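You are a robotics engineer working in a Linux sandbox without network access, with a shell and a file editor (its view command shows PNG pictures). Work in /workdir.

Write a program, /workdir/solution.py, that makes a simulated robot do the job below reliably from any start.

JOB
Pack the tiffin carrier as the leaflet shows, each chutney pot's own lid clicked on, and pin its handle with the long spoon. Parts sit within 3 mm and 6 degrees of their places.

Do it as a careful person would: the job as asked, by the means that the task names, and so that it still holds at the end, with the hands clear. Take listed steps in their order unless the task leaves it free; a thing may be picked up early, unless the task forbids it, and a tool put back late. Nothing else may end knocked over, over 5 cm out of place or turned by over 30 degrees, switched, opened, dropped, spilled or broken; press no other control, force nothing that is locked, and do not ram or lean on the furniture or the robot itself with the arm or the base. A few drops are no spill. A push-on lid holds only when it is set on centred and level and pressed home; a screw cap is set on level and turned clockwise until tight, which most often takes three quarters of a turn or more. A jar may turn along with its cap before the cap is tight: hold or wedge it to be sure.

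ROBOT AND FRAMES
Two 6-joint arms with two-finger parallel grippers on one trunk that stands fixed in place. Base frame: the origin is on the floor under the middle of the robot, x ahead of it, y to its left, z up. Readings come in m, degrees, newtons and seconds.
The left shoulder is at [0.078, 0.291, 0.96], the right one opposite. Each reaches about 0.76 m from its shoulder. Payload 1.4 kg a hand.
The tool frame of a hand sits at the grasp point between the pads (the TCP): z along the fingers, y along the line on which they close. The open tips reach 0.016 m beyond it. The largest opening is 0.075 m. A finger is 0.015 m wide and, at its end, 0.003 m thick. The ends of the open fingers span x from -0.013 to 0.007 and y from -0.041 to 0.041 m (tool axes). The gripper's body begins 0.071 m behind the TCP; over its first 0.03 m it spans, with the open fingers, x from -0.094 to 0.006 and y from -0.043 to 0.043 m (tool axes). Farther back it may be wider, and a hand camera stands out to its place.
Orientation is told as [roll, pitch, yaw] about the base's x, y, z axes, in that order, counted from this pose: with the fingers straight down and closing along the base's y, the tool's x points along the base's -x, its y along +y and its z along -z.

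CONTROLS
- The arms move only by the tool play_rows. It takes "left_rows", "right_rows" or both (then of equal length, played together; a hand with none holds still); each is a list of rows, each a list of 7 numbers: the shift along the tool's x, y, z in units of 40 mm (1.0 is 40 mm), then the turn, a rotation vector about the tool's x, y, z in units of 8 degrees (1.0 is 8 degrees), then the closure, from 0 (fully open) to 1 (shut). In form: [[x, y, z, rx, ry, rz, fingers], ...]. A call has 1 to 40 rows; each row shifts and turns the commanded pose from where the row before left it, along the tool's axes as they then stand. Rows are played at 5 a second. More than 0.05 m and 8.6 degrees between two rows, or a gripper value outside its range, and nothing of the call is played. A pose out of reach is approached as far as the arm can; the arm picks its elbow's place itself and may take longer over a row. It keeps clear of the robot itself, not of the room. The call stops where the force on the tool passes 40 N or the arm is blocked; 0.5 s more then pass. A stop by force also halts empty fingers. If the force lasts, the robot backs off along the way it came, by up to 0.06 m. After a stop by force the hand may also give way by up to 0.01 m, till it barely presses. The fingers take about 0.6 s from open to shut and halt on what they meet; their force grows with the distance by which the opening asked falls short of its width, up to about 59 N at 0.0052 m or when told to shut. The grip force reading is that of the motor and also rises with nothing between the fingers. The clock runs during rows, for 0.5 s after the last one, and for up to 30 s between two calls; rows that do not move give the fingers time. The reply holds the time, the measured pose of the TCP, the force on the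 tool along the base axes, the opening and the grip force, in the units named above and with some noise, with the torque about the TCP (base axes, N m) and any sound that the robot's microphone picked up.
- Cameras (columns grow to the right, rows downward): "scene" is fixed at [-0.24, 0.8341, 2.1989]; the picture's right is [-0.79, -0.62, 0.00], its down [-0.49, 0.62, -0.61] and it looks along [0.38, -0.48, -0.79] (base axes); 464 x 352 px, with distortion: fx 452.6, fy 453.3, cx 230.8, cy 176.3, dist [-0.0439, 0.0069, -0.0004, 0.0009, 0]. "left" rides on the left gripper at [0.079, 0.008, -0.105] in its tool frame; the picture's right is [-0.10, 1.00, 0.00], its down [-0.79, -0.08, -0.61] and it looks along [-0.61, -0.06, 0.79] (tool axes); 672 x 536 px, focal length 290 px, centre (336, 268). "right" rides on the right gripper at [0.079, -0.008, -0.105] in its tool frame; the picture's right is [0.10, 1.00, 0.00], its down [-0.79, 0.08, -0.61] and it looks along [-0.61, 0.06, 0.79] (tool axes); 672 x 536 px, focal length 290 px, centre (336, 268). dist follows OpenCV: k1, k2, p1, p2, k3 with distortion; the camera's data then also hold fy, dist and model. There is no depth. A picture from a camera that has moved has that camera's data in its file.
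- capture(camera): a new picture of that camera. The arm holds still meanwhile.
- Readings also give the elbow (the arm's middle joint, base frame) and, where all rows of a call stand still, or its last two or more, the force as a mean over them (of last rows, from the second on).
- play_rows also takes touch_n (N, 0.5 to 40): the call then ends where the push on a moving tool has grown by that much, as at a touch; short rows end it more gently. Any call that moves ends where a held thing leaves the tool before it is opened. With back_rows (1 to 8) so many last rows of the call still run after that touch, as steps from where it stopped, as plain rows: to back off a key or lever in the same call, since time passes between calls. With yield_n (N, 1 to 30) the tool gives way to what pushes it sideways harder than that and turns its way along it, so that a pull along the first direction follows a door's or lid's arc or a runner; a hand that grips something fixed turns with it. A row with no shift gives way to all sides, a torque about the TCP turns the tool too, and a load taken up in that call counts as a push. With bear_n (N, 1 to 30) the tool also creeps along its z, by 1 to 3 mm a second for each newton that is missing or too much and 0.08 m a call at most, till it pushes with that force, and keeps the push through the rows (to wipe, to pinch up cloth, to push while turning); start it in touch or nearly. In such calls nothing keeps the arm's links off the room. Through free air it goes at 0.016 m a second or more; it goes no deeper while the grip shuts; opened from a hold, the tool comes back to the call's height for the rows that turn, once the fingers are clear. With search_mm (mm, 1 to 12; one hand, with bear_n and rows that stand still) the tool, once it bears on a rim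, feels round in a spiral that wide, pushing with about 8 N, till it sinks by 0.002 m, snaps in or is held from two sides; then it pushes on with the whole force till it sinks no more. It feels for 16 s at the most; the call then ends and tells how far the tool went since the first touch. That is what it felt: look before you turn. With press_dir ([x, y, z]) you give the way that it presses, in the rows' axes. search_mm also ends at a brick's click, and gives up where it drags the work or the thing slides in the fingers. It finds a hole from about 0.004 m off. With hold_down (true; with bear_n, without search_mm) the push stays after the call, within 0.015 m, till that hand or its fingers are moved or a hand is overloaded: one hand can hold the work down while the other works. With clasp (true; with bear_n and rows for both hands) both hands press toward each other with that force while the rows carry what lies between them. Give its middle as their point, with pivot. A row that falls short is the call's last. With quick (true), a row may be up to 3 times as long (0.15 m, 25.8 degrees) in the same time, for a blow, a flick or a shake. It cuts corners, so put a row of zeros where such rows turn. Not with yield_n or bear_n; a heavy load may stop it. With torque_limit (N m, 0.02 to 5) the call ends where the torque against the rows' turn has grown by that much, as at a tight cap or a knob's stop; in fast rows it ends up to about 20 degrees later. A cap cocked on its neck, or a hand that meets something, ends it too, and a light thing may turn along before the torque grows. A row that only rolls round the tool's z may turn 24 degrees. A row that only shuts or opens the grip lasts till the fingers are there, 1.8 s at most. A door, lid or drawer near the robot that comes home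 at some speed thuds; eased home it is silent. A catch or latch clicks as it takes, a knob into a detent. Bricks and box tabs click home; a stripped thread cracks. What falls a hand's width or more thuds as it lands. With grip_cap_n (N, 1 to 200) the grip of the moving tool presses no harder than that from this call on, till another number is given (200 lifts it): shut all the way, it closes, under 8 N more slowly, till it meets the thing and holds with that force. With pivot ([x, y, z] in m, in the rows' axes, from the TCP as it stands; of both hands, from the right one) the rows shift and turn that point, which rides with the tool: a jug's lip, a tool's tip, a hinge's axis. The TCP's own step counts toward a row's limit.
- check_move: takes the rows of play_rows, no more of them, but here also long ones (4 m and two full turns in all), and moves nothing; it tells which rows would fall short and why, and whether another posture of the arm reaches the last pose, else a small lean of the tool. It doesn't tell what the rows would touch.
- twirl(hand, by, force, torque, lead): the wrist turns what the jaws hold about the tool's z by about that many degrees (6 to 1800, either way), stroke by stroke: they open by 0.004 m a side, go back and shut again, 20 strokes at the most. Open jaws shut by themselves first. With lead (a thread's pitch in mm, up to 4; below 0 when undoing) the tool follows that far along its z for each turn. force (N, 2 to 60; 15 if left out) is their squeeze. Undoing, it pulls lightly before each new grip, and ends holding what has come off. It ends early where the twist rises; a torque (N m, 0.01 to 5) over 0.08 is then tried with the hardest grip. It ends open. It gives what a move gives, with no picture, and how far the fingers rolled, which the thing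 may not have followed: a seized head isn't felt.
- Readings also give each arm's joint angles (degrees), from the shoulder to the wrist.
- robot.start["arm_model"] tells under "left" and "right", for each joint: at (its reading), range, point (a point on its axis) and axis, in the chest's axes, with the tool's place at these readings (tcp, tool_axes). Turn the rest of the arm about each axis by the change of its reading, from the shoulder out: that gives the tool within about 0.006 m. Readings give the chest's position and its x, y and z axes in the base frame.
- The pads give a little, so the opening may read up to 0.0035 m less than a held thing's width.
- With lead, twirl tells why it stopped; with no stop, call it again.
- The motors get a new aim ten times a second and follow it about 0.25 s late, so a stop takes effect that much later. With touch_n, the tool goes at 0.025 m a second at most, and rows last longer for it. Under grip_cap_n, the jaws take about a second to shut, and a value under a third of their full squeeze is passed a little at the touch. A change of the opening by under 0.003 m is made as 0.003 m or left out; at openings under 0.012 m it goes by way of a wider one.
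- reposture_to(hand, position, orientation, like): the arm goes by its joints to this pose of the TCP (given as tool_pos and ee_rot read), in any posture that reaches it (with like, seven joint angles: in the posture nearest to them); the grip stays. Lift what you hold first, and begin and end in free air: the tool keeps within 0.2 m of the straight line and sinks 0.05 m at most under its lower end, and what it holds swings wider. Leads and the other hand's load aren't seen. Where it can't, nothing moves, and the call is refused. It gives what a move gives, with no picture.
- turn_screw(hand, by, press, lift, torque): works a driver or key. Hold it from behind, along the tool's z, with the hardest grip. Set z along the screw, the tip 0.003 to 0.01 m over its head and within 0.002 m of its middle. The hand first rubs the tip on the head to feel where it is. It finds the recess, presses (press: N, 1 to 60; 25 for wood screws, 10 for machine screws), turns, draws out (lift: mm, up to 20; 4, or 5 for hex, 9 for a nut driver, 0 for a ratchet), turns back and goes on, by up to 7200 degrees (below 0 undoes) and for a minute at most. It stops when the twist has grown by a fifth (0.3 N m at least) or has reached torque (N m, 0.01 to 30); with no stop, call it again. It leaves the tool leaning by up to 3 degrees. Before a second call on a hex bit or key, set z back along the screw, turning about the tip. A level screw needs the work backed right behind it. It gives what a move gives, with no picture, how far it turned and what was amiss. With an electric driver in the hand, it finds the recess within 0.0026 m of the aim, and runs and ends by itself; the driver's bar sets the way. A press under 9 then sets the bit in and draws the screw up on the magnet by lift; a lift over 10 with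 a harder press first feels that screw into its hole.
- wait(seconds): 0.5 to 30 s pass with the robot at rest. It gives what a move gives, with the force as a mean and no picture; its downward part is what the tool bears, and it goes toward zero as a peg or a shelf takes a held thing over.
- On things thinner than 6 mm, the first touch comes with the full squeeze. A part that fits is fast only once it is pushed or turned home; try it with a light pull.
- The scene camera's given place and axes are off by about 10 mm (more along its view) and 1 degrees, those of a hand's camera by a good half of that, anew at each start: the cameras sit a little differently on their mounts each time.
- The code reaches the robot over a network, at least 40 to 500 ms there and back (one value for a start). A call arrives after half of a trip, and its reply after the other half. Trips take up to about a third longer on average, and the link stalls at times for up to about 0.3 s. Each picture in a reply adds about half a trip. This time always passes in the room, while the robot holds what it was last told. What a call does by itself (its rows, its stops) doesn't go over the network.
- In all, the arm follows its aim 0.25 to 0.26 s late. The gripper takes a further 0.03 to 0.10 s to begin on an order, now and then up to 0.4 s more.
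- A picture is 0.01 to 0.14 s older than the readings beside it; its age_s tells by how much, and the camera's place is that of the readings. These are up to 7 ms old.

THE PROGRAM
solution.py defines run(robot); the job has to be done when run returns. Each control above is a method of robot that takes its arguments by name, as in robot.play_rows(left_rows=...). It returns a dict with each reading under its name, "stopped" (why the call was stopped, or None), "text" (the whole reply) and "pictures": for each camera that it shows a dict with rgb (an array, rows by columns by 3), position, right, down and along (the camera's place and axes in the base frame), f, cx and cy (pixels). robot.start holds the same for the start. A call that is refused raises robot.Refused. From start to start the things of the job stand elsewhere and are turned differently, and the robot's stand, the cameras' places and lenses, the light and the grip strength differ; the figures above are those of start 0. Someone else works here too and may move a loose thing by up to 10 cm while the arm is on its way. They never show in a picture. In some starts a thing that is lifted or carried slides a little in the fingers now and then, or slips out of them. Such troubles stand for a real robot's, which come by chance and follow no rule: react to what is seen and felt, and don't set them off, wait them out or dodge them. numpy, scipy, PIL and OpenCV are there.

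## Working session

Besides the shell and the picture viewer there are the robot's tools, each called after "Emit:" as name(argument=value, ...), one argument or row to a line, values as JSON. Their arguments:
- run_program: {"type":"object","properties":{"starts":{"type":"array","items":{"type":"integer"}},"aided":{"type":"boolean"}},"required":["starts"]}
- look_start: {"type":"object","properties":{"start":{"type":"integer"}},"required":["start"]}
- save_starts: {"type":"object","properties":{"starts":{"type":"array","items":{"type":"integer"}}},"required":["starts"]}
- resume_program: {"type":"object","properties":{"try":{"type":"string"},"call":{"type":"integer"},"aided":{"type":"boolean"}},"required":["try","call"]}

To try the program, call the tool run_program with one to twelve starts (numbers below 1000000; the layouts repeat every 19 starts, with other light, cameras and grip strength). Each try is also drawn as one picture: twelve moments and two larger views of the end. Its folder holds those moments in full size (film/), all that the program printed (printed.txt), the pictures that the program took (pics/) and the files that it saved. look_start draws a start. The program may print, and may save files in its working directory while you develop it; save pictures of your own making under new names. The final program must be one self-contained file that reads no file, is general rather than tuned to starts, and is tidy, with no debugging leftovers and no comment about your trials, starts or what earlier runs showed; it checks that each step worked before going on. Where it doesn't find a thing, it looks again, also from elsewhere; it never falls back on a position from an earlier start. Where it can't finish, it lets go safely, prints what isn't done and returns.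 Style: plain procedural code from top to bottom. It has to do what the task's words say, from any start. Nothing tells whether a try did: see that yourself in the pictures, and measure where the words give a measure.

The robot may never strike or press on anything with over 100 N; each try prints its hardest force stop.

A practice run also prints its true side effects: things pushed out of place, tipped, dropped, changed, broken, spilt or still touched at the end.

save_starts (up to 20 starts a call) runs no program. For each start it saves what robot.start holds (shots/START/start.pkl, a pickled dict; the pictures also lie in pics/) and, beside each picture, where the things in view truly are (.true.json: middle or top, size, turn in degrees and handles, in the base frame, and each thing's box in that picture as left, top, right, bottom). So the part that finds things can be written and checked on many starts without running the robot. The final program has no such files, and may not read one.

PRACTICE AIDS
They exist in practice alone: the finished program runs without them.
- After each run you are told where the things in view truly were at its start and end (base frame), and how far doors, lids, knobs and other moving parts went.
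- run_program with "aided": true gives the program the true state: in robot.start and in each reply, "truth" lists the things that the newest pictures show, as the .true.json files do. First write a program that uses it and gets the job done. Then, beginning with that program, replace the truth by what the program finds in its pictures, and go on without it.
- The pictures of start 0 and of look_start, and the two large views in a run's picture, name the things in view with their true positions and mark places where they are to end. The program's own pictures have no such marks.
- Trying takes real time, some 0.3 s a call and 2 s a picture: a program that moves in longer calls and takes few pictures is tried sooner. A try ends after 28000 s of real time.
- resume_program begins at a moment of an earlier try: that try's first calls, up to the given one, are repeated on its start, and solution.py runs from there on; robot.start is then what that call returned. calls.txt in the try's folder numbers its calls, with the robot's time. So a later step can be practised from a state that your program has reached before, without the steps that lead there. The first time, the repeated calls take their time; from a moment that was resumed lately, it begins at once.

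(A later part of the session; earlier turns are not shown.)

```bash
cd /workdir; cat src/a_geometry.py src/b_shapes.py src/c_filter.py
```

```text
"""Packs the tiffin carrier as its leaflet shows and pins the handle with the long spoon.

Lengths are in mm and angles in degrees; a pose is a 4 x 4 matrix. One Kalman filter holds the errors of
both arms and their cameras together with the poses of all things. It is fed by fitting each thing's
outline to the edges in the hand cameras' pictures.
"""
from contextlib import contextmanager

import cv2
import numpy as np
from numpy.linalg import inv, norm
from scipy.spatial import cKDTree
from scipy.spatial.transform import Rotation

# ---------------------------------------------------------------- poses and the arm

SIDE = {"left": 1, "right": -1}
OTHER = {"left": "right", "right": "left"}
LIMITS = np.array([[-148, 173], [-88, 118], [20, 175], [-88, 88], [2, 178], [-118, 118]], float)
FRICTION = np.array([0.17, 0.42, 0.22, 0.22, 0.22, 0.2])
STIFFNESS = np.array([1400, 1400, 1400, 175, 175, 175])
LEVERS = np.array([8, 7, 6, 4, 3, 3])
DOWN = np.diag([-1.0, 1.0, -1.0])
X, Y, Z = np.eye(3)


def pose(p=(0, 0, 0), R=np.eye(3)):
    p = np.asarray(p, float)
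    T = np.zeros(np.broadcast_shapes(p.shape[:-1], R.shape[:-2]) + (4, 4))
    T[..., :3, :3], T[..., :3, 3], T[..., 3, 3] = R, p, 1
    return T


def turn(v):
    return Rotation.from_rotvec(v, degrees=True).as_matrix()


def turn_of(T):
    return Rotation.from_matrix(T[..., :3, :3]).as_rotvec(degrees=True)


def nudge(v):
    """The pose that a shift and a rotation vector, six numbers in all, stand for."""
    return pose(v[..., :3], turn(v[..., 3:]))


def spin(T, vectors):
    return vectors @ np.swapaxes(T[..., :3, :3], -1, -2)


def apply(T, points):
    return spin(T, np.asarray(points, float)) + T[..., None, :3, 3]


def dot(a, b):
    return np.einsum("...i,...i->...", a, b)


def length(vectors):
    return np.sqrt(dot(vectors, vectors))[..., None] + 1e-9


def grid(*axes):
    return np.stack(np.meshgrid(*axes, indexing="ij"), -1).reshape(-1, len(axes))


def yaw_of(T):
    return np.degrees(np.arctan2(T[1, 0], T[0, 0]))


def facing(heading, lean, tilt=0):
    """Tool axes with the fingers down, leaning out along the heading and tilted sideways."""
    angles = np.stack(np.broadcast_arrays(heading, tilt, -np.asarray(lean)), -1)
    return Rotation.from_euler("ZXY", angles, degrees=True).as_matrix() @ DOWN


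def twists(T):
    """How shifts along and turns about the axes of T move a body, told at the base frame's origin."""
    R, M = T[:3, :3], np.zeros((6, 6))
    M[:3, :3], M[3:, 3:], M[:3, 3:] = R, R, np.radians(np.cross(T[:3, 3], R.T).T)
    return M


def joints(hand, T):
    """The six joint angles that put the tool at T; out of reach, the elbow comes out under its limit."""
    s, x, z = SIDE[hand], T[..., :3, 0], T[..., :3, 2]
    wrist = T[..., :3, 3] - 166.3 * z - 44 * x - [60, 300 * s, 960]
    heading = np.arctan2(wrist[..., 1], wrist[..., 0])
    c, n = np.cos(heading), np.sin(heading)
    dip = np.arctan2(-z[..., 2], z[..., 0] * c + z[..., 1] * n)
    swing = np.arcsin(np.clip(z[..., 1] * c - z[..., 0] * n, -1, 1))
    out = np.hypot(wrist[..., 0], wrist[..., 1]) - 20 - 74 * np.cos(dip)
    up = wrist[..., 2] + 74 * np.sin(dip)
    upper, fore = 264, np.hypot(245, 60)
    bend = np.arccos(np.clip((out**2 + up**2 - upper**2 - fore**2) / (2 * upper * fore), -1, 1))
    shoulder = np.arctan2(out, up) - np.arctan2(fore * np.sin(bend), upper + fore * np.cos(bend))
    elbow = bend + np.arctan2(60, 245)
    x0 = -np.stack([np.sin(dip) * c, np.sin(dip) * n, np.cos(dip)], -1)
    roll = np.arctan2(dot(np.cross(x0, x), z), dot(x0, x))
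    return np.degrees(np.stack([-s * heading, shoulder, elbow, dip + np.pi / 2 - shoulder - elbow,
                                np.pi / 2 + s * swing, -s * roll], -1))


def chain(hand, q):
    """The tool's pose at these joint angles, with each joint's axis and a point on it."""
    s = SIDE[hand]
    p, R, axes, points = np.zeros(q.shape[:-1] + (3,)) + [60, 300 * s, 960], turn(0 * q[..., :3]), [], []
    links = [[20, 0, 0], [0, 0, 264], [245, 0, 60], [74, 0, 0], [0, 0, 0], [166.3, 0, -44]]
    for axis, angle, link in zip([-s * Z, Y, Y, Y, s * Z, -s * X], (q - [0, 0, 90, 0, 90, 0]).T, links):
        axes.append(R @ axis)
        points.append(p)
        R = R @ turn(np.multiply.outer(angle, axis))
        p = p + R @ link
    return pose(p, R @ [Z, Y, -X]), np.stack(axes, -2), np.stack(points, -2)


# ---------------------------------------------------------------- the shapes of the things


def wire(corners, across=Z, thickness=0, rounding=(0, 0, 0), step=4):
    """Samples along a plate's edge: place, direction, outward side, half thickness and radii of rounding."""
    corners, rows = np.asarray(corners, float), []
    for a, b in zip(corners, corners[1:]):
        along, n = (b - a) / norm(b - a), max(1, round(norm(b - a) / step))
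        rows += [np.r_[a + (b - a) * (k + 0.5) / n, along, np.cross(along, across), across * thickness / 2, rounding]
                 for k in range(n)]
    return np.array(rows)


def ring(radius, z, thickness=0, rounding=0, squash=1):
    """Samples round a level circle; a radius below zero makes it the edge of a hole."""
    n = 36 if abs(radius) < 40 else 90
    a = np.linspace(0, 2 * np.pi * np.sign(radius), n + 1)
    r = (radius - rounding) / np.cos(np.pi / n)
    return wire(np.c_[r * np.cos(a), r * np.sin(a), z + 0 * a], Z, thickness, rounding * np.array([1, 1, squash]), np.inf)


def both_ends(edges):
    return np.r_[edges, edges * ([-1, -1, 1] * 5)]


def slotted(x, y, low, high, slot_y, slot_low, slot_high, thickness):
    """The edges of two standing plates, at x and opposite, with a slot through each."""
    plate = [[x, y, low], [x, y, high], [x, -y, high], [x, -y, low]]
    slot = [[x, slot_y, slot_low], [x, -slot_y, slot_low], [x, -slot_y, slot_high], [x, slot_y, slot_high]]
    return both_ends(np.r_[wire(plate, X, thickness), wire(slot + slot[:1], X, thickness)])


def flanks(a, b, radius):
    """The two sides of a cylinder whose axis runs from a to b."""
    return wire([a, b, a], 0 * Z, 0, [radius] * 3)


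def pan(low, floor):
    return np.r_[ring(68.1, 45.2), ring(-64.6, 45.2), ring(67.2, low), ring(-floor, 3.3)[::2], flanks(10 * Z, 40 * Z, 67.2)]


def handle_edges():
    a = np.radians(np.linspace(90, 36, 5))
    quarter = np.r_[17 * np.c_[np.cos(a), np.sin(a)], [[59, 10], [59, 17.6], [77.5, 17.6], [77.5, 15.2], [68.4, 15.2]]]
    quarter = np.c_[quarter, np.full(len(quarter), 1.9)]
    return np.r_[both_ends(wire(np.r_[quarter * [1, -1, 1], quarter[::-1]], Z, 3.8)), ring(-11.1, 1.9, 3.8)[::2],
                 slotted(65.6, 13.1, 6, 65.8, 7.9, 22.8, 31.1, 2.8), flanks([-60, 0, 57.4], [60, 0, 57.4], 7.1)]


def spoon_edges():
    a = np.linspace(-2.6, 2.6, 25)
    stem = np.array([[64, 5.9, 12], [-103, 5.9, 12], [-108.7, 2.8, 12]])
    return np.r_[wire(np.r_[stem, stem[::-1] * [1, -1, 1]], Z, 2.85),
                 wire(np.c_[87.3 + 22 * np.cos(a), 15.7 * np.sin(a), np.full(len(a), 13.6)])]


def fingers(hand, opening):
    """The corners of both fingers' outlines as the hand's camera sees them, in the tool frame."""
    tip = [[7, 7.5, -11.2], [6.8, 2.8, 16], [7, 0, 16], [-6.3, 0.1, 16], [-36, 0.1, -31]]
    plain = [[-16, 24.8, -61.2], [7, 25, -61.2], [7, 25, -53.2]]
    racked = [[-16, 25.4, -68.1], [4.3, 25.4, -68.1], [6.7, 23.8, -49.2]]
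    return [(np.array(root + tip) + Y * opening / 2) * [1, side * SIDE[hand], 1]
            for root, side in ((plain, -1), (racked, 1))]


PAN = [(64.5, 67, 6, 45), (0, 66.5, -3, 2)]
SHAPES = {
    "carrier": dict(edges=np.r_[pan(3, 66.5), slotted(71.55, 13, 48, 173, 7.9, 156.7, 164.9, 2.7)], tubes=PAN,
                    boxes=[(x, -13, 20, x + 3, 13, 157) for x in (-73, 70)]),
    "tier": dict(edges=pan(5, 61.8), tubes=PAN + [(62, 67, 0, 7)]),
    "lid": dict(edges=np.r_[ring(67.6, 7, 3.7), ring(9.7, 25, 0, 2)[::2], ring(9.7, 9.2)[::2], flanks(11 * Z, 24 * Z, 9.7)],
                tubes=[(0, 67.5, 5, 9), (0, 9.5, 7, 26)]),
    "handle": dict(edges=handle_edges(), boxes=[(-68, -10, 0, -12, 10, 3.8), (12, -10, 0, 68, 10, 3.8)]
                   + [(-64, -y, 57.4 - z, 64, y, 57.4 + z) for y, z in ((5.6, 5.6), (7.5, 2.3))]
                   + [(x, -13, low, x + 3, 13, high) for x in (-67, 64) for low, high in ((3, 22), (32, 66))]),
    "spoon": dict(edges=spoon_edges(), boxes=[(-104, -6, 10.5, 65, 6, 13.5)]),
    "pot": dict(edges=np.r_[ring(22.1, 25.4, 0, 0.4), ring(-18.25, 25.4, 0, 0.4), ring(21.15, 3.3, 0, 3.3), flanks(4 * Z, 24 * Z, 21.15)],
                tubes=[(18.5, 21, 4, 25.5), (0, 19, 0, 15)]),
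    "cap": dict(edges=ring(25.25, 4.7, 8.9, 0.3), tubes=[(0, 25.2, 0, 9.4)]),
    "idli": dict(edges=ring(23.05, 9.6, 0, 13, 0.73), tubes=[(0, 20.5, 4.5, 14.7)]),
    "vada": dict(edges=ring(26.15, 9.95, 0, 9.8), tubes=[(0, 23.5, 3.5, 16.5)]),
}
SIZES = dict(carrier=(68, 6, 173), tier=(68, 0, 46), lid=(68, 0, 27), handle=(17, 64, 66), spoon=(8, 102, 15),  # radius, half length, height
             pot=(22, 0, 26), cap=(25.5, 0, 10), idli=(23, 0, 20), vada=(26, 0, 21))


def cloud(edges, tubes=(), boxes=()):
    """Points all over a shape, for the hands to keep clear of."""
    parts = [edges[edges[:, 6:9].any(1), :3]]
    for inner, outer, low, high in tubes:
        radii, heights = np.arange(outer + 1, inner, -15), np.linspace(high, low, 2 + int(high - low) // 15)
        parts += [ring(r, z)[::1 if z == high else 3, :3] for r in radii for z in heights]
    for box in boxes:
        parts.append(grid(*(np.linspace(a, b, 2 + int(b - a) // 8) for a, b in zip(box[:3], box[3:]))))
    return np.concatenate(parts)


STEEL, RED, GREEN, BROWN = (0.34, 0.34), (0.59, 0.22), (0.25, 0.48), (0.5, 0.33)
IDLIS = [nth + " idli" for nth in ("first", "second", "third", "fourth")]
VADAS = [nth + " vada" for nth in ("first", "second", "third")]
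TIERS = ["first tier", "second tier"]
ON_TRAY = {"left": {"green pot": GREEN, "red pot": RED, "green cap": GREEN, "red cap": RED,
                    **dict.fromkeys(TIERS + ["lid"], STEEL)},
           "right": {**dict.fromkeys(VADAS, BROWN), **dict.fromkeys(IDLIS + ["spoon", "handle"], STEEL)}}
THINGS = {**ON_TRAY["left"], **ON_TRAY["right"], "carrier": STEEL}
TABLE, TRAY = 740, 744


# ---------------------------------------------------------------- what is known, and how well

USUAL_ERRORS = np.array([[0, 0, 0, 0, 0, 0], [-0.09, 0, 0, -0.03, 0, -0.03], [0, -0.25, -0.55, -1, -0.25, 0]])
ERROR_SPREAD = np.array([[0.7, 0.6, 0.8, 2.5, 2, 3], [0.04, 0.03, 0.04, 0.05, 0.07, 0.05], [0, 0.2, 0.25, 0.4, 0.3, 0]])
WOBBLE = np.array([0.7, 0.8, 0.7, 0.2, 0.18, 0.2])
arms, frames, belief = {}, {}, {}
chance = np.random.default_rng(0)


def unknowns(spread):
    """Adds numbers that are zero give or take their spread to the filter and returns their indices."""
    n = len(belief["mean"])
    belief["mean"] = np.pad(belief["mean"], (0, len(spread)))
    belief["cov"] = np.pad(belief["cov"], (0, len(spread)))
    belief["cov"][n:, n:] = np.diag(np.square(spread))
    return slice(n, n + len(spread))


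def joint_errors(hand, q, play):
    """How far the joints are from their readings, and the terms which that is made of:
    an offset, the side of its play that a joint rests on, and the lever of the hand's weight."""
    T, axes, points = chain(hand, q)
    lever = np.cross(axes, apply(T, [[-44, 0, -110]]) - points)[..., 2] / 300
    terms = np.stack(np.broadcast_arrays(1, play, lever), -2)
    return (terms * (USUAL_ERRORS + belief["mean"][arms[hand]["errors"]].reshape(3, 6))).sum(-2), terms


def arm_model(hand):
    """Where the tool is by the joint readings, and how that depends on the filter's numbers."""
    arm, base = arms[hand], belief["mean"][arms[hand]["base"]]
    errors, terms = joint_errors(hand, arm["q"], arm["play"])
    T, axes, points = chain(hand, arm["q"] + errors)
    J = np.zeros((6, len(belief["mean"])))
    J[:, arm["errors"]] = np.tile(np.c_[np.radians(np.cross(points + base, axes)), axes].T, 3) * terms.ravel()
    J[:3, arm["base"]] = np.eye(3)
    return pose(base) @ T, J


def locate(name):
    """The pose of a hand, camera, finger or thing, and how it depends on the filter's numbers."""
    if name is None:
        return np.eye(4), np.zeros((6, len(belief["mean"])))
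    frame = frames[name]
    T, J = arm_model(name) if name in SIDE else locate(frame["on"])
    T = T @ frame["at"] @ nudge(belief["mean"][frame["slot"]])
    J[:, frame["slot"]] = twists(T)
    return T, J


def where(name):
    return locate(name)[0]


def rides_on(name, bases):
    """Whether a thing is one of the bases or moves with one."""
    return name in THINGS and (name in bases or frames[name]["on"] in bases or rides_on(frames[name]["on"], bases))


def loosen(name, spread, about=None):
    """Lets a frame have shifted and turned by this much, along the axes of a pose or else its own."""
    slot = frames[name]["slot"]
    A = (np.eye(6) if about is None else inv(twists(where(name))) @ twists(about)) * spread
    belief["cov"][slot, slot] += A @ A.T


def put(name, T, spread, on=None, about=None):
    """Notes that a thing is at T, give or take the spread, and from now on moves with another frame."""
    frame = frames[name]
    frame.update(on=on, at=inv(where(on)) @ T, known=True, lost=False)
    belief["mean"][frame["slot"]] = belief["cov"][frame["slot"]] = belief["cov"][:, frame["slot"]] = 0
    loosen(name, spread, about)


def fix(name, axes):
    """Notes that along or about these of its six axes a thing is just as it was put."""
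    rows = frames[name]["slot"].start + np.array(axes)
    gain = belief["cov"][:, rows] @ inv(belief["cov"][np.ix_(rows, rows)] + 0.15**2 * np.eye(len(rows)))
    belief["mean"] -= gain @ belief["mean"][rows]
    belief["cov"] -= gain @ belief["cov"][rows]


def note_joints(hand, q):
    """Follows the arm to new joint readings; the unexplained part of its error fades as it goes."""
    arm, slot = arms[hand], frames[hand]["slot"]
    kept = np.exp(-norm(q - arm["q"]) / 30 - 0.01)
    arm.update(q=q, play=np.clip(arm["play"] + (q - arm["q"]) / 0.1, -1, 1))
    belief["mean"][slot] *= kept
    belief["cov"][slot] *= kept
    belief["cov"][:, slot] *= kept
    loosen(hand, np.sqrt(1 - kept**2) * WOBBLE)


def note_readings(reply):
    for hand, arm in arms.items():
        R = Rotation.from_euler("xyz", reply[hand + "_ee_rot"], degrees=True).as_matrix() @ DOWN
        arm.update(read=pose(1000 * np.array(reply[hand + "_tool_pos"]), R), opening=1000 * reply[hand + "_opening"],
                   force=np.array(reply[hand + "_force"]))
        note_joints(hand, joints(hand, arm["read"]))


def begin(start):
    """Sets the filter up. Whatever the joints' errors, the fingertips begin near where they are read."""
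    arms.clear()
    frames.clear()
    belief.update(mean=np.zeros(0), cov=np.zeros((0, 0)))
    for hand, s in SIDE.items():
        arms[hand] = dict(errors=unknowns(ERROR_SPREAD.ravel()), base=unknowns([40] * 3), q=np.zeros(6), play=np.zeros(6),
                          sag=np.zeros(6), closure=0.0, holds=None, bears=0)
        axes = np.array([[-0.0975 * s, 0.99524, 0], [-0.78713, -0.07711 * s, -0.61195], [-0.60904, -0.05967 * s, 0.7909]])
        frames[hand] = dict(at=pose(), slot=unknowns(WOBBLE))
        frames[hand, "camera"] = dict(on=hand, at=pose([79, 8 * s, -105], axes.T), slot=unknowns([4, 4, 8, 0.3, 0.3, 0.3]))
    for name, colour in THINGS.items():
        kind = name.split()[-1]
        frames[name] = dict(SHAPES[kind], cloud=cloud(**SHAPES[kind]), size=SIZES[kind], kind=kind, colour=colour,
                            slot=unknowns([0] * 6), known=False, lost=True, on=None)
    note_readings(start)
    for hand, arm in arms.items():
        arm["aim"] = arm["read"]
        J = (inv(twists(arm["read"])) @ arm_model(hand)[1])[:3]
        belief["cov"] -= belief["cov"] @ J.T @ inv(J @ belief["cov"] @ J.T + 7**2 * np.eye(3)) @ J @ belief["cov"]
```

```bash
cd /workdir; cat src/d_seeing.py src/f_survey.py
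```

```text
# ---------------------------------------------------------------- seeing

SLANTS = 12


def project(picture, points):
    return picture["f"] * points[..., :2] / np.maximum(points[..., 2:], 1) + picture["centre"]


def nearest_edges(rgb):
    """The picture's edge points, and for each slant of edge and each pixel the index of the nearest one."""
    mix = np.array([[0.33, 0.33, 0.33], [0.8, -0.8, 0], [0.35, 0.35, -0.7]], np.float32)
    smooth = cv2.GaussianBlur(cv2.transform(np.sqrt(rgb.astype(np.float32) + 10) * 20, mix), (0, 0), 0.8)
    du, dv = cv2.Sobel(smooth, -1, 1, 0, scale=1 / 8), cv2.Sobel(smooth, -1, 0, 1, scale=1 / 8)
    a, b = dot(du, du) - dot(dv, dv), 2 * dot(du, dv)
    size, slant = np.sqrt(np.hypot(a, b)), np.arctan2(b, a) / 2
    across = np.dstack([np.cos(slant), np.sin(slant)])
    pixels = np.dstack(np.indices(size.shape, np.float32)[::-1])
    ahead, behind = (cv2.remap(size, pixels + way * across, None, cv2.INTER_CUBIC) for way in (1, -1))
    floor = np.maximum(max(0.8, 2 * np.median(size)), 0.25 * cv2.dilate(size, np.ones((7, 7))))
    peak = (size > ahead) & (size > behind) & (size > floor)
    shift = (ahead - behind)[peak] / (4 * size - 2 * ahead - 2 * behind)[peak]
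    points, nearest = pixels[peak] + shift[:, None] * across[peak], []
    for k in range(SLANTS):
        alike = np.abs(np.cos(slant[peak] - np.pi * k / SLANTS)) > 0.95
        blank = np.ones(size.shape, np.uint8)
        blank[peak] = ~alike
        labels = cv2.distanceTransformWithLabels(blank, cv2.DIST_L2, 5, labelType=cv2.DIST_LABEL_PIXEL)[1]
        nearest.append(np.r_[0, np.flatnonzero(alike)].astype(np.int32)[labels])
    return points, np.array(nearest)


def prepare(hand, shot):
    points, nearest = nearest_edges(shot["rgb"])
    smooth = cv2.blur(shot["rgb"].astype(np.float32), (3, 3)) + 1
    return dict(hand=hand, f=shot["f"], centre=np.array([shot["cx"], shot["cy"]]) - 0.5, points=points, nearest=nearest,
                tint=smooth[..., :2] / smooth.sum(2, keepdims=True), free=np.pad(np.ones(np.subtract(smooth.shape[:2], 8), np.uint8), 4))


def mask_hands(picture):
    """Marks the pixels that the hands cover."""
    for hand, arm in arms.items():
        opening, to_camera = arm["opening"], inv(where((picture["hand"], "camera"))) @ where(hand)
        parts = [grid([-94, -12], [-45, 45], [-64, -125]), grid([-76, -12], [-32, 32], [-125, -200]),
                 grid([-12, 100], [-14, 14], [-104, -130]),
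                 grid([-20, 7], SIDE[hand] * (opening / 2 + np.array([25, -34])), [-61, -74])]
        for corners in fingers(hand, opening):
            parts += [corners[3:], np.r_[corners[:4], corners[-2:], corners[-1:] - [44, 0, 37]]]
        for corners in (apply(to_camera, part) for part in parts):
            if corners[:, 2].min() > 15:
                hull = cv2.convexHull(np.int32(project(picture, corners).round()))
                cv2.fillConvexPoly(picture["free"], hull, 0)
                cv2.polylines(picture["free"], [hull], True, 0, 7)


def outline(picture, edges, T):
    """Where the edges of a thing at T, in the camera's frame, show: as the thing's own points and
    outward sides, and as places and outward directions in the picture."""
    eye = inv(T)[..., None, :3, 3]
    points, along, out, half, rounding = np.split(edges, [3, 6, 9, 12], 1)
    side = np.cross(along, points - eye)
    distance = length(side)
    outward = side * np.sign(dot(side, out) + 1e-9)[..., None] / distance
    lean = np.minimum(length(rounding * outward) / distance, 1)
    side = outward * np.sqrt(1 - lean**2) + lean * np.cross(along, side) / distance
    points = points + np.sign(dot(side, half))[..., None] * half + rounding**2 * side / length(rounding * side)
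    across = spin(T, side)[..., :2]
    return points, side, project(picture, apply(T, points)), across


def pixel(picture, places):
    height, width = picture["free"].shape
    return (np.clip(places[..., 1] + 0.5, 0, height - 1).astype(int),
            np.clip(places[..., 0] + 0.5, 0, width - 1).astype(int))


def offsets(picture, places, across):
    """The steps from these places to the nearest edges of like slant; far for places out of sight."""
    slant = np.rint(np.arctan2(across[..., 1], across[..., 0]) * SLANTS / np.pi).astype(int) % SLANTS
    v, u = pixel(picture, places)
    return np.where(picture["free"][v, u, None], picture["points"][picture["nearest"][slant, v, u]] - places, 1000)


def hidden(points, eye):
    """Which points a known thing hides from the eye."""
    result, skin = np.zeros(len(points), bool), 0.7
    for name in THINGS:
        if not frames[name]["lost"]:
            back = inv(where(name))
            p = apply(back, points)
            ray = spin(back, eye - points) + 1e-9
            for box in frames[name].get("boxes", []):
                a, b = (np.add(box[:3], skin) - p) / ray, (np.subtract(box[3:], skin) - p) / ray
                result |= np.minimum(a, b).max(1).clip(0) < np.maximum(a, b).min(1).clip(None, 1)
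            for inner, outer, low, high in frames[name].get("tubes", []):
                ends = np.sort(np.clip(([[low + skin], [high - skin]] - p[:, 2]) / ray[:, 2], 0, 1), 0)
                closest = np.clip(-dot(p[:, :2], ray[:, :2]) / dot(ray[:, :2], ray[:, :2]), *ends)
                radii = norm(p[:, :2] + np.vstack([ends, closest])[..., None] * ray[:, :2], axis=-1)
                result |= (ends[0] < ends[1]) & (radii[2] < outer - skin) & (radii.max(0) > inner + skin)
    return result


def in_sight(picture, name):
    """Those edges of a thing or finger that the picture should show."""
    camera, T, edges = where((picture["hand"], "camera")), where(name), frames[name]["edges"]
    points, _, places, _ = outline(picture, edges, inv(camera) @ T)
    free = picture["free"][pixel(picture, places)] > 0
    return edges[free][~hidden(apply(T, points[free]), camera[:3, 3])] if free.any() else edges[free]


def with_load(picture, name):
    """The edges, all or those in a picture's sight, of a thing and of whatever sits at a well known place on it."""
    parts = [in_sight(picture, name) if picture else frames[name]["edges"]]
    for other in THINGS:
        slot = frames[other]["slot"]
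        if frames[other]["on"] == name and not frames[other]["lost"] and belief["cov"][slot, slot][:3, :3].trace() < 2:
            edges, T = with_load(picture, other), inv(where(name)) @ where(other)
            parts.append(np.c_[apply(T, edges[:, :3]), spin(T, edges[:, 3:12].reshape(-1, 3)).reshape(-1, 9), edges[:, 12:]])
    return np.concatenate(parts)


def tinted(picture, name, places, across):
    """Whether the picture has the thing's colour just inside these places of its outline."""
    return norm(picture["tint"][pixel(picture, places - 2 * across)] - frames[name]["colour"], axis=-1) < 0.1


def fit(picture, name, edges, need=0.47, tint=0):
    """Fits these edges of a thing to the picture near where it is thought to be. If the needed share of them
    is found, the filter learns from it. Returns the share, or None for a thing that is out of sight."""
    if len(edges) < max(12, 0.12 * len(frames[name]["edges"])):
        return None
    (camera, by_camera), (T, by_thing) = locate((picture["hand"], "camera")), locate(name)
    J = inv(twists(T)) @ (by_thing - by_camera)
    root = np.linalg.cholesky(J @ belief["cov"] @ J.T + 1e-6 * np.eye(6))
    T = inv(camera) @ T
    zoom = picture["f"] / np.median(norm(apply(T, edges[:, :3]), axis=1))
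    doubt, blur = (norm(root[:3]) + np.radians(norm(root[3:])) * np.abs(edges[:, :3]).max()) * zoom, np.hypot(1, 0.7 * zoom)
    count = int(np.clip(6 * doubt, 24, 120))
    guesses = chance.normal(size=(count, 6)) * np.sqrt(np.linspace(0, 5, count))[:, None]
    for slack in blur + np.array([doubt / 3, doubt / 5, doubt / 10, 0.7, 0.3, 0, 0]):
        tried = T @ nudge(guesses @ root.T)
        points, side, places, across = outline(picture, edges, tried)
        steps = offsets(picture, places, across)
        miss = dot(steps, across / length(across))
        found = 1 / (1 + (0.8 * miss**2 + 0.2 * dot(steps, steps)) / (1.5 * slack)**2)**2
        slope = np.concatenate([side, np.radians(np.cross(points, side))], -1) @ root
        slope *= picture["f"] / apply(tried, points)[..., 2:].clip(20) / length(across)
        weighted = np.swapaxes(slope * found[..., None], 1, 2) * 8 / blur**2 / np.sqrt(len(edges) + 10)
        firmness = weighted @ slope + np.eye(6)
        guesses = guesses + np.linalg.solve(firmness, weighted @ miss[..., None] - guesses[..., None])[..., 0]
    shares = found.sum(1) / (len(edges) + 4) - 0.005 * dot(guesses, guesses)
    best = np.argmax(shares)
    share = shares[best] * (norm(guesses[best]) < 7)
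    if tint and tinted(picture, name, places[best], across[best]).mean() < tint:
        share = 0
    if share >= need:
        gain = belief["cov"] @ J.T @ inv(root).T
        belief["mean"] += gain @ guesses[best]
        belief["cov"] -= gain @ (np.eye(6) - inv(firmness[best])) @ gain.T
    DEBUG.append((name, round(float(share), 2), round(float(norm(guesses[best])), 1), round(doubt)))  #D
    return share


def find(picture, name, spots, spread=(6, 6, 0.2, 0.2, 0.2, 4), on=None):
    """Searches the picture for a thing near any of the spots, each a shift and a rotation vector."""
    frame, (radius, half, height) = frames[name], frames[name]["size"]
    before = dict(frame), {key: value.copy() for key, value in belief.items()}
    for other in THINGS:
        if not frames[other]["lost"] and not rides_on(other, [name]) and (on is None or frames[other]["size"][0] < 60):
            apart = spots[:, :3] - where(other)[:3, 3]
            spots = spots[(norm(apart[:, :2], axis=1) > radius + frames[other]["size"][0] - 8) | (np.abs(apart[:, 2]) > 8)]
    to_camera, edges = inv(where((picture["hand"], "camera"))), with_load(None, name)
    edges, scores = edges[::1 + (len(edges) + len(frame["edges"])) // 100], np.zeros(len(spots))
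    for first in range(0, len(spots), 2000):
        tried = to_camera @ nudge(spots[first:first + 2000])
        _, _, places, across = outline(picture, edges, tried)
        steps = offsets(picture, places, across) * tried[:, 2:3, 3:].clip(100) / picture["f"]
        scores[first:first + 2000] = (tinted(picture, name, places - 2 * across, across) / (1 + dot(steps, steps) / 20)).mean(1)
    need, best = 0.55 if len(frame["edges"]) > 300 else 0.6 if on else 0.7, None
    for _ in range(min(8, len(spots))):
        spot = spots[np.argmax(scores)]
        scores[norm(spots - spot, axis=1) < 15 + half / 3] = 0
        put(name, nudge(spot), spread, on)
        share = fit(picture, name, with_load(picture, name), need=2, tint=0.4) or 0
        if share > need:
            need, best = share, spot
    if best is not None:
        put(name, nudge(best), spread, on)
        if fit(picture, name, with_load(picture, name), need - 0.05) >= need - 0.05:
            return True
    frame.update(before[0])
    belief.update(before[1])
    return False


DEBUG = []  #D
# ---------------------------------------------------------------- looking around


def unsettle(name, share):
    """Lets a thing have been pushed, or have slid down and swung in the fingers, by this share of a few mm."""
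    hand = frames[name]["on"]
    if hand in SIDE:
        pads = where(hand) @ pose(10 * Z)
        loosen(name, share * np.array([1.2, 0.3, 1.2, 1, 5, 1.5]), pads)
        loosen(name, share * np.array([0, 0, 4, 0, 0, 0]), pose(pads[:3, 3]))
    else:
        loosen(name, share * np.array([3, 3, 0.3, 0.3, 0.3, 2]))


def track(picture, name):
    """Fits a thing that may have moved a little; it counts as moved where, with its load, it then fits clearly better."""
    edges = with_load(picture, name)
    unmoved = fit(picture, name, edges, need=2)
    if unmoved is None:
        return None
    unsettle(name, 0.05)
    need, cov = max(unmoved + 0.07 + 3.5 / len(edges), 0.52), belief["cov"]
    del DEBUG[-1:]  #D
    glimpsed = len(edges) < min(0.3 * len(frames[name]["edges"]), 80)
    for amount in [] if need > 0.88 or glimpsed else [1] if unmoved > 0.45 else [1, 3, 5]:
        belief["cov"] = cov.copy()
        unsettle(name, amount)
        if (share := fit(picture, name, edges, need)) >= need:
            LOG("  MOVED", name, "%.2f" % unmoved, amount)  #D
            return share
        del DEBUG[-1:]  #D
    belief["cov"] = cov
    fit(picture, name, in_sight(picture, name))
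    return unmoved


def study(hand, shot, watched=()):
    """Fits the fingers and all known things to a picture, plain shapes first; notes in it what share of each was found."""
    picture, opening = prepare(hand, shot), arms[hand]["opening"]
    if opening > 40 and not arms[hand]["holds"]:
        frames[hand]["edges"] = np.concatenate([wire(corners, 0 * Z, step=2.5) for corners in fingers(hand, opening)])
        fit(picture, hand, frames[hand]["edges"], 0.6)
    mask_hands(picture)
    eye = where((hand, "camera"))[:3, 3]
    ranges = {name: norm(where(name)[:3, 3] - eye) for name in THINGS if frames[name]["known"]}
    order = sorted(ranges, key=lambda name: (frames[name]["on"] is not None, name in watched, len(frames[name]["edges"]) > 300, ranges[name]))
    picture["shares"] = {name: track(picture, name) if name in watched else fit(picture, name, in_sight(picture, name))
                         for name in order if ranges[name] < 450}
    return picture


def find_again(picture, name, span):
    """Searches round a lost thing's last place: on the trays and the table, then in the carrier's top pan."""
    last, steps = where(name), np.arange(-span, span + 1, 5.0)
    yaws = yaw_of(last) + (np.arange(-30, 31, 6) if name in ("carrier", "handle", "spoon") else np.zeros(1))
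    if find(picture, name, grid(last[0, 3] + steps, last[1, 3] + steps, [TABLE + 2], [0], [0], yaws), (5, 5, 2.5, 1, 1, 4)):
        return True
    floor = max((where(pan)[:3, 3] for pan in ["carrier", *TIERS] if rides_on(pan, ["carrier"])), key=lambda p: p[2]) + 4 * Z
    steps = np.arange(-40, 41, 4)
    return frames[name]["size"][0] < 30 and len(yaws) == 1 and find(
        picture, name, grid(floor[0] + steps, floor[1] + steps, floor[2:], [0], [0], yaws), (4, 4, 1, 1, 1, 4), "carrier")


def look(robot, hand, *names, span=110):
    """Takes a picture in which the named things, the carrier and whatever is held may have moved a little.
    Things that are gone from their places are searched for; returns whether none was."""
    watched = [other for other in THINGS if other in (*names, "carrier") or frames[other]["on"] in SIDE]
    picture, calm = study(hand, robot.capture(camera=hand)["pictures"][hand], watched), True
    for other, share in picture["shares"].items():
        frame = frames[other]
        if share is not None and share > 0.47:
            frame["lost"] = False
        elif share is not None and share < 0.25 and not rides_on(other, SIDE) and (calm and other in watched or frame["on"] is None):
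            frame["lost"] |= len(with_load(picture, other)) > min(0.5 * len(frame["edges"]), 100)
        if frame["lost"]:
            calm &= not find_again(picture, other, span) and other not in watched
            LOG("  LOST", other, "still" if frame["lost"] else "found", where(other)[:3, 3], max([d[1] for d in DEBUG] + [0])); DEBUG.clear()  #D
    return calm


def seek(robot, hand, name):
    """Looks for a lost thing from high up and from many sides, first near its last place and then all round."""
    last = np.r_[where(name)[:2, 3], TRAY + 30]
    views = [(hand, last, heading, 110) for heading in (0, -45, 30)]
    views += [(side, np.array([x, y * SIDE[side], TRAY + 30]), 0, 350) for side in (hand, OTHER[hand]) for x in (400, 600) for y in (60, 350)]
    for side, target, heading, span in views:
        found = not frames[name]["lost"]
        rest(robot, OTHER[side])
        grip(robot, side, OPEN)
        travel(robot, side, viewpoint(side, where(name)[:3, 3] if found else target, heading, 10, 320))
        look(robot, side, name, span=span)
        if found and not frames[name]["lost"]:
            return
    raise RuntimeError(f"the {name} cannot be found")


def search_tray(picture):
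    """Looks for the carrier and for those things of this hand's tray that are not known yet."""
    hand = picture["hand"]
    for name in ON_TRAY[hand]:
        if not frames[name]["known"]:
            yaws = range(-100, -79, 5) if name in ("spoon", "handle") else [0]
            spots = grid(range(-180, 201, 5), range(-280, 281, 5), [TRAY], [0], [0], yaws)
            find(picture, name, spots + np.pad(middle_of(hand)[:2], (0, 4)))
    if not frames["carrier"]["known"]:
        find(picture, "carrier", grid(range(430, 650, 5), range(-180, 180, 5), [TABLE], [0.0], [0], range(-132, -50, 6)))


def middle_of(hand):
    places = [where(name)[:3, 3] for name in ON_TRAY[hand] if frames[name]["known"]]
    return np.mean(places, 0) if places else np.array([500, 280 * SIDE[hand], TRAY])


def survey(robot):
    """Finds all things and calibrates both arms by looking at them from many sides."""
    views, prior = [], belief["cov"].copy()
    doubts = dict.fromkeys(THINGS, 0)
    for hand in "right", "left":
        for target, heading, lean, away in [(None, 0, 0, 0), (hand, 0, 5, 330), (hand, 15, 10, 300), (hand, 45, 5, 270), (hand, 0, 35, 260),
                                            (hand, -40, 20, 270), (hand, -70, 10, 260), ("carrier", -35, 25, 290), ("carrier", -65, 35, 280)]:
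            with mishaps_noted(robot):
                if target == hand:
                    travel(robot, hand, viewpoint(hand, middle_of(hand), heading, lean, away, 0.4))
                elif target and frames[target]["known"]:
                    travel(robot, hand, viewpoint(hand, where(target)[:3, 3] + 60 * Z, heading, lean, away))
                elif not target:
                    travel(robot, hand, pose([400, 280 * SIDE[hand], 965], facing(0, 0)))
            shot = robot.capture(camera=hand)["pictures"][hand]
            views.append((hand, arms[hand]["q"], arms[hand]["play"], shot))
            picture = study(hand, shot)
            for name, share in picture["shares"].items():
                if share is not None:
                    doubts[name] += 1 if share < 0.47 else -0.5
                    if doubts[name] >= 1:
                        frames[name].update(known=False, lost=True)
                        doubts[name] = 0
            search_tray(picture)
        with mishaps_noted(robot):
            rest(robot, hand)
    belief["cov"] = prior
    for name in THINGS:
        if frames[name]["known"]:
            T = where(name)
            put(name, nudge(np.r_[T[:2, 3], TABLE if name == "carrier" else TRAY, 0, 0, yaw_of(T)]), [6, 6, 0.2, 0.2, 0.2, 4])
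    for hand, q, side, shot in views + [(hand, arm["q"], arm["play"], None) for hand, arm in arms.items()]:
        note_joints(hand, q)
        arms[hand]["play"] = side
        if shot:
            study(hand, shot)
    for name in THINGS:
        if not frames[name]["known"]:
            middle = np.mean([middle_of(hand) for hand in SIDE if name not in ON_TRAY[OTHER[hand]]], 0)
            put(name, nudge(np.r_[middle, 0, 0, -90]), [1] * 6)
            frames[name]["lost"] = True
```

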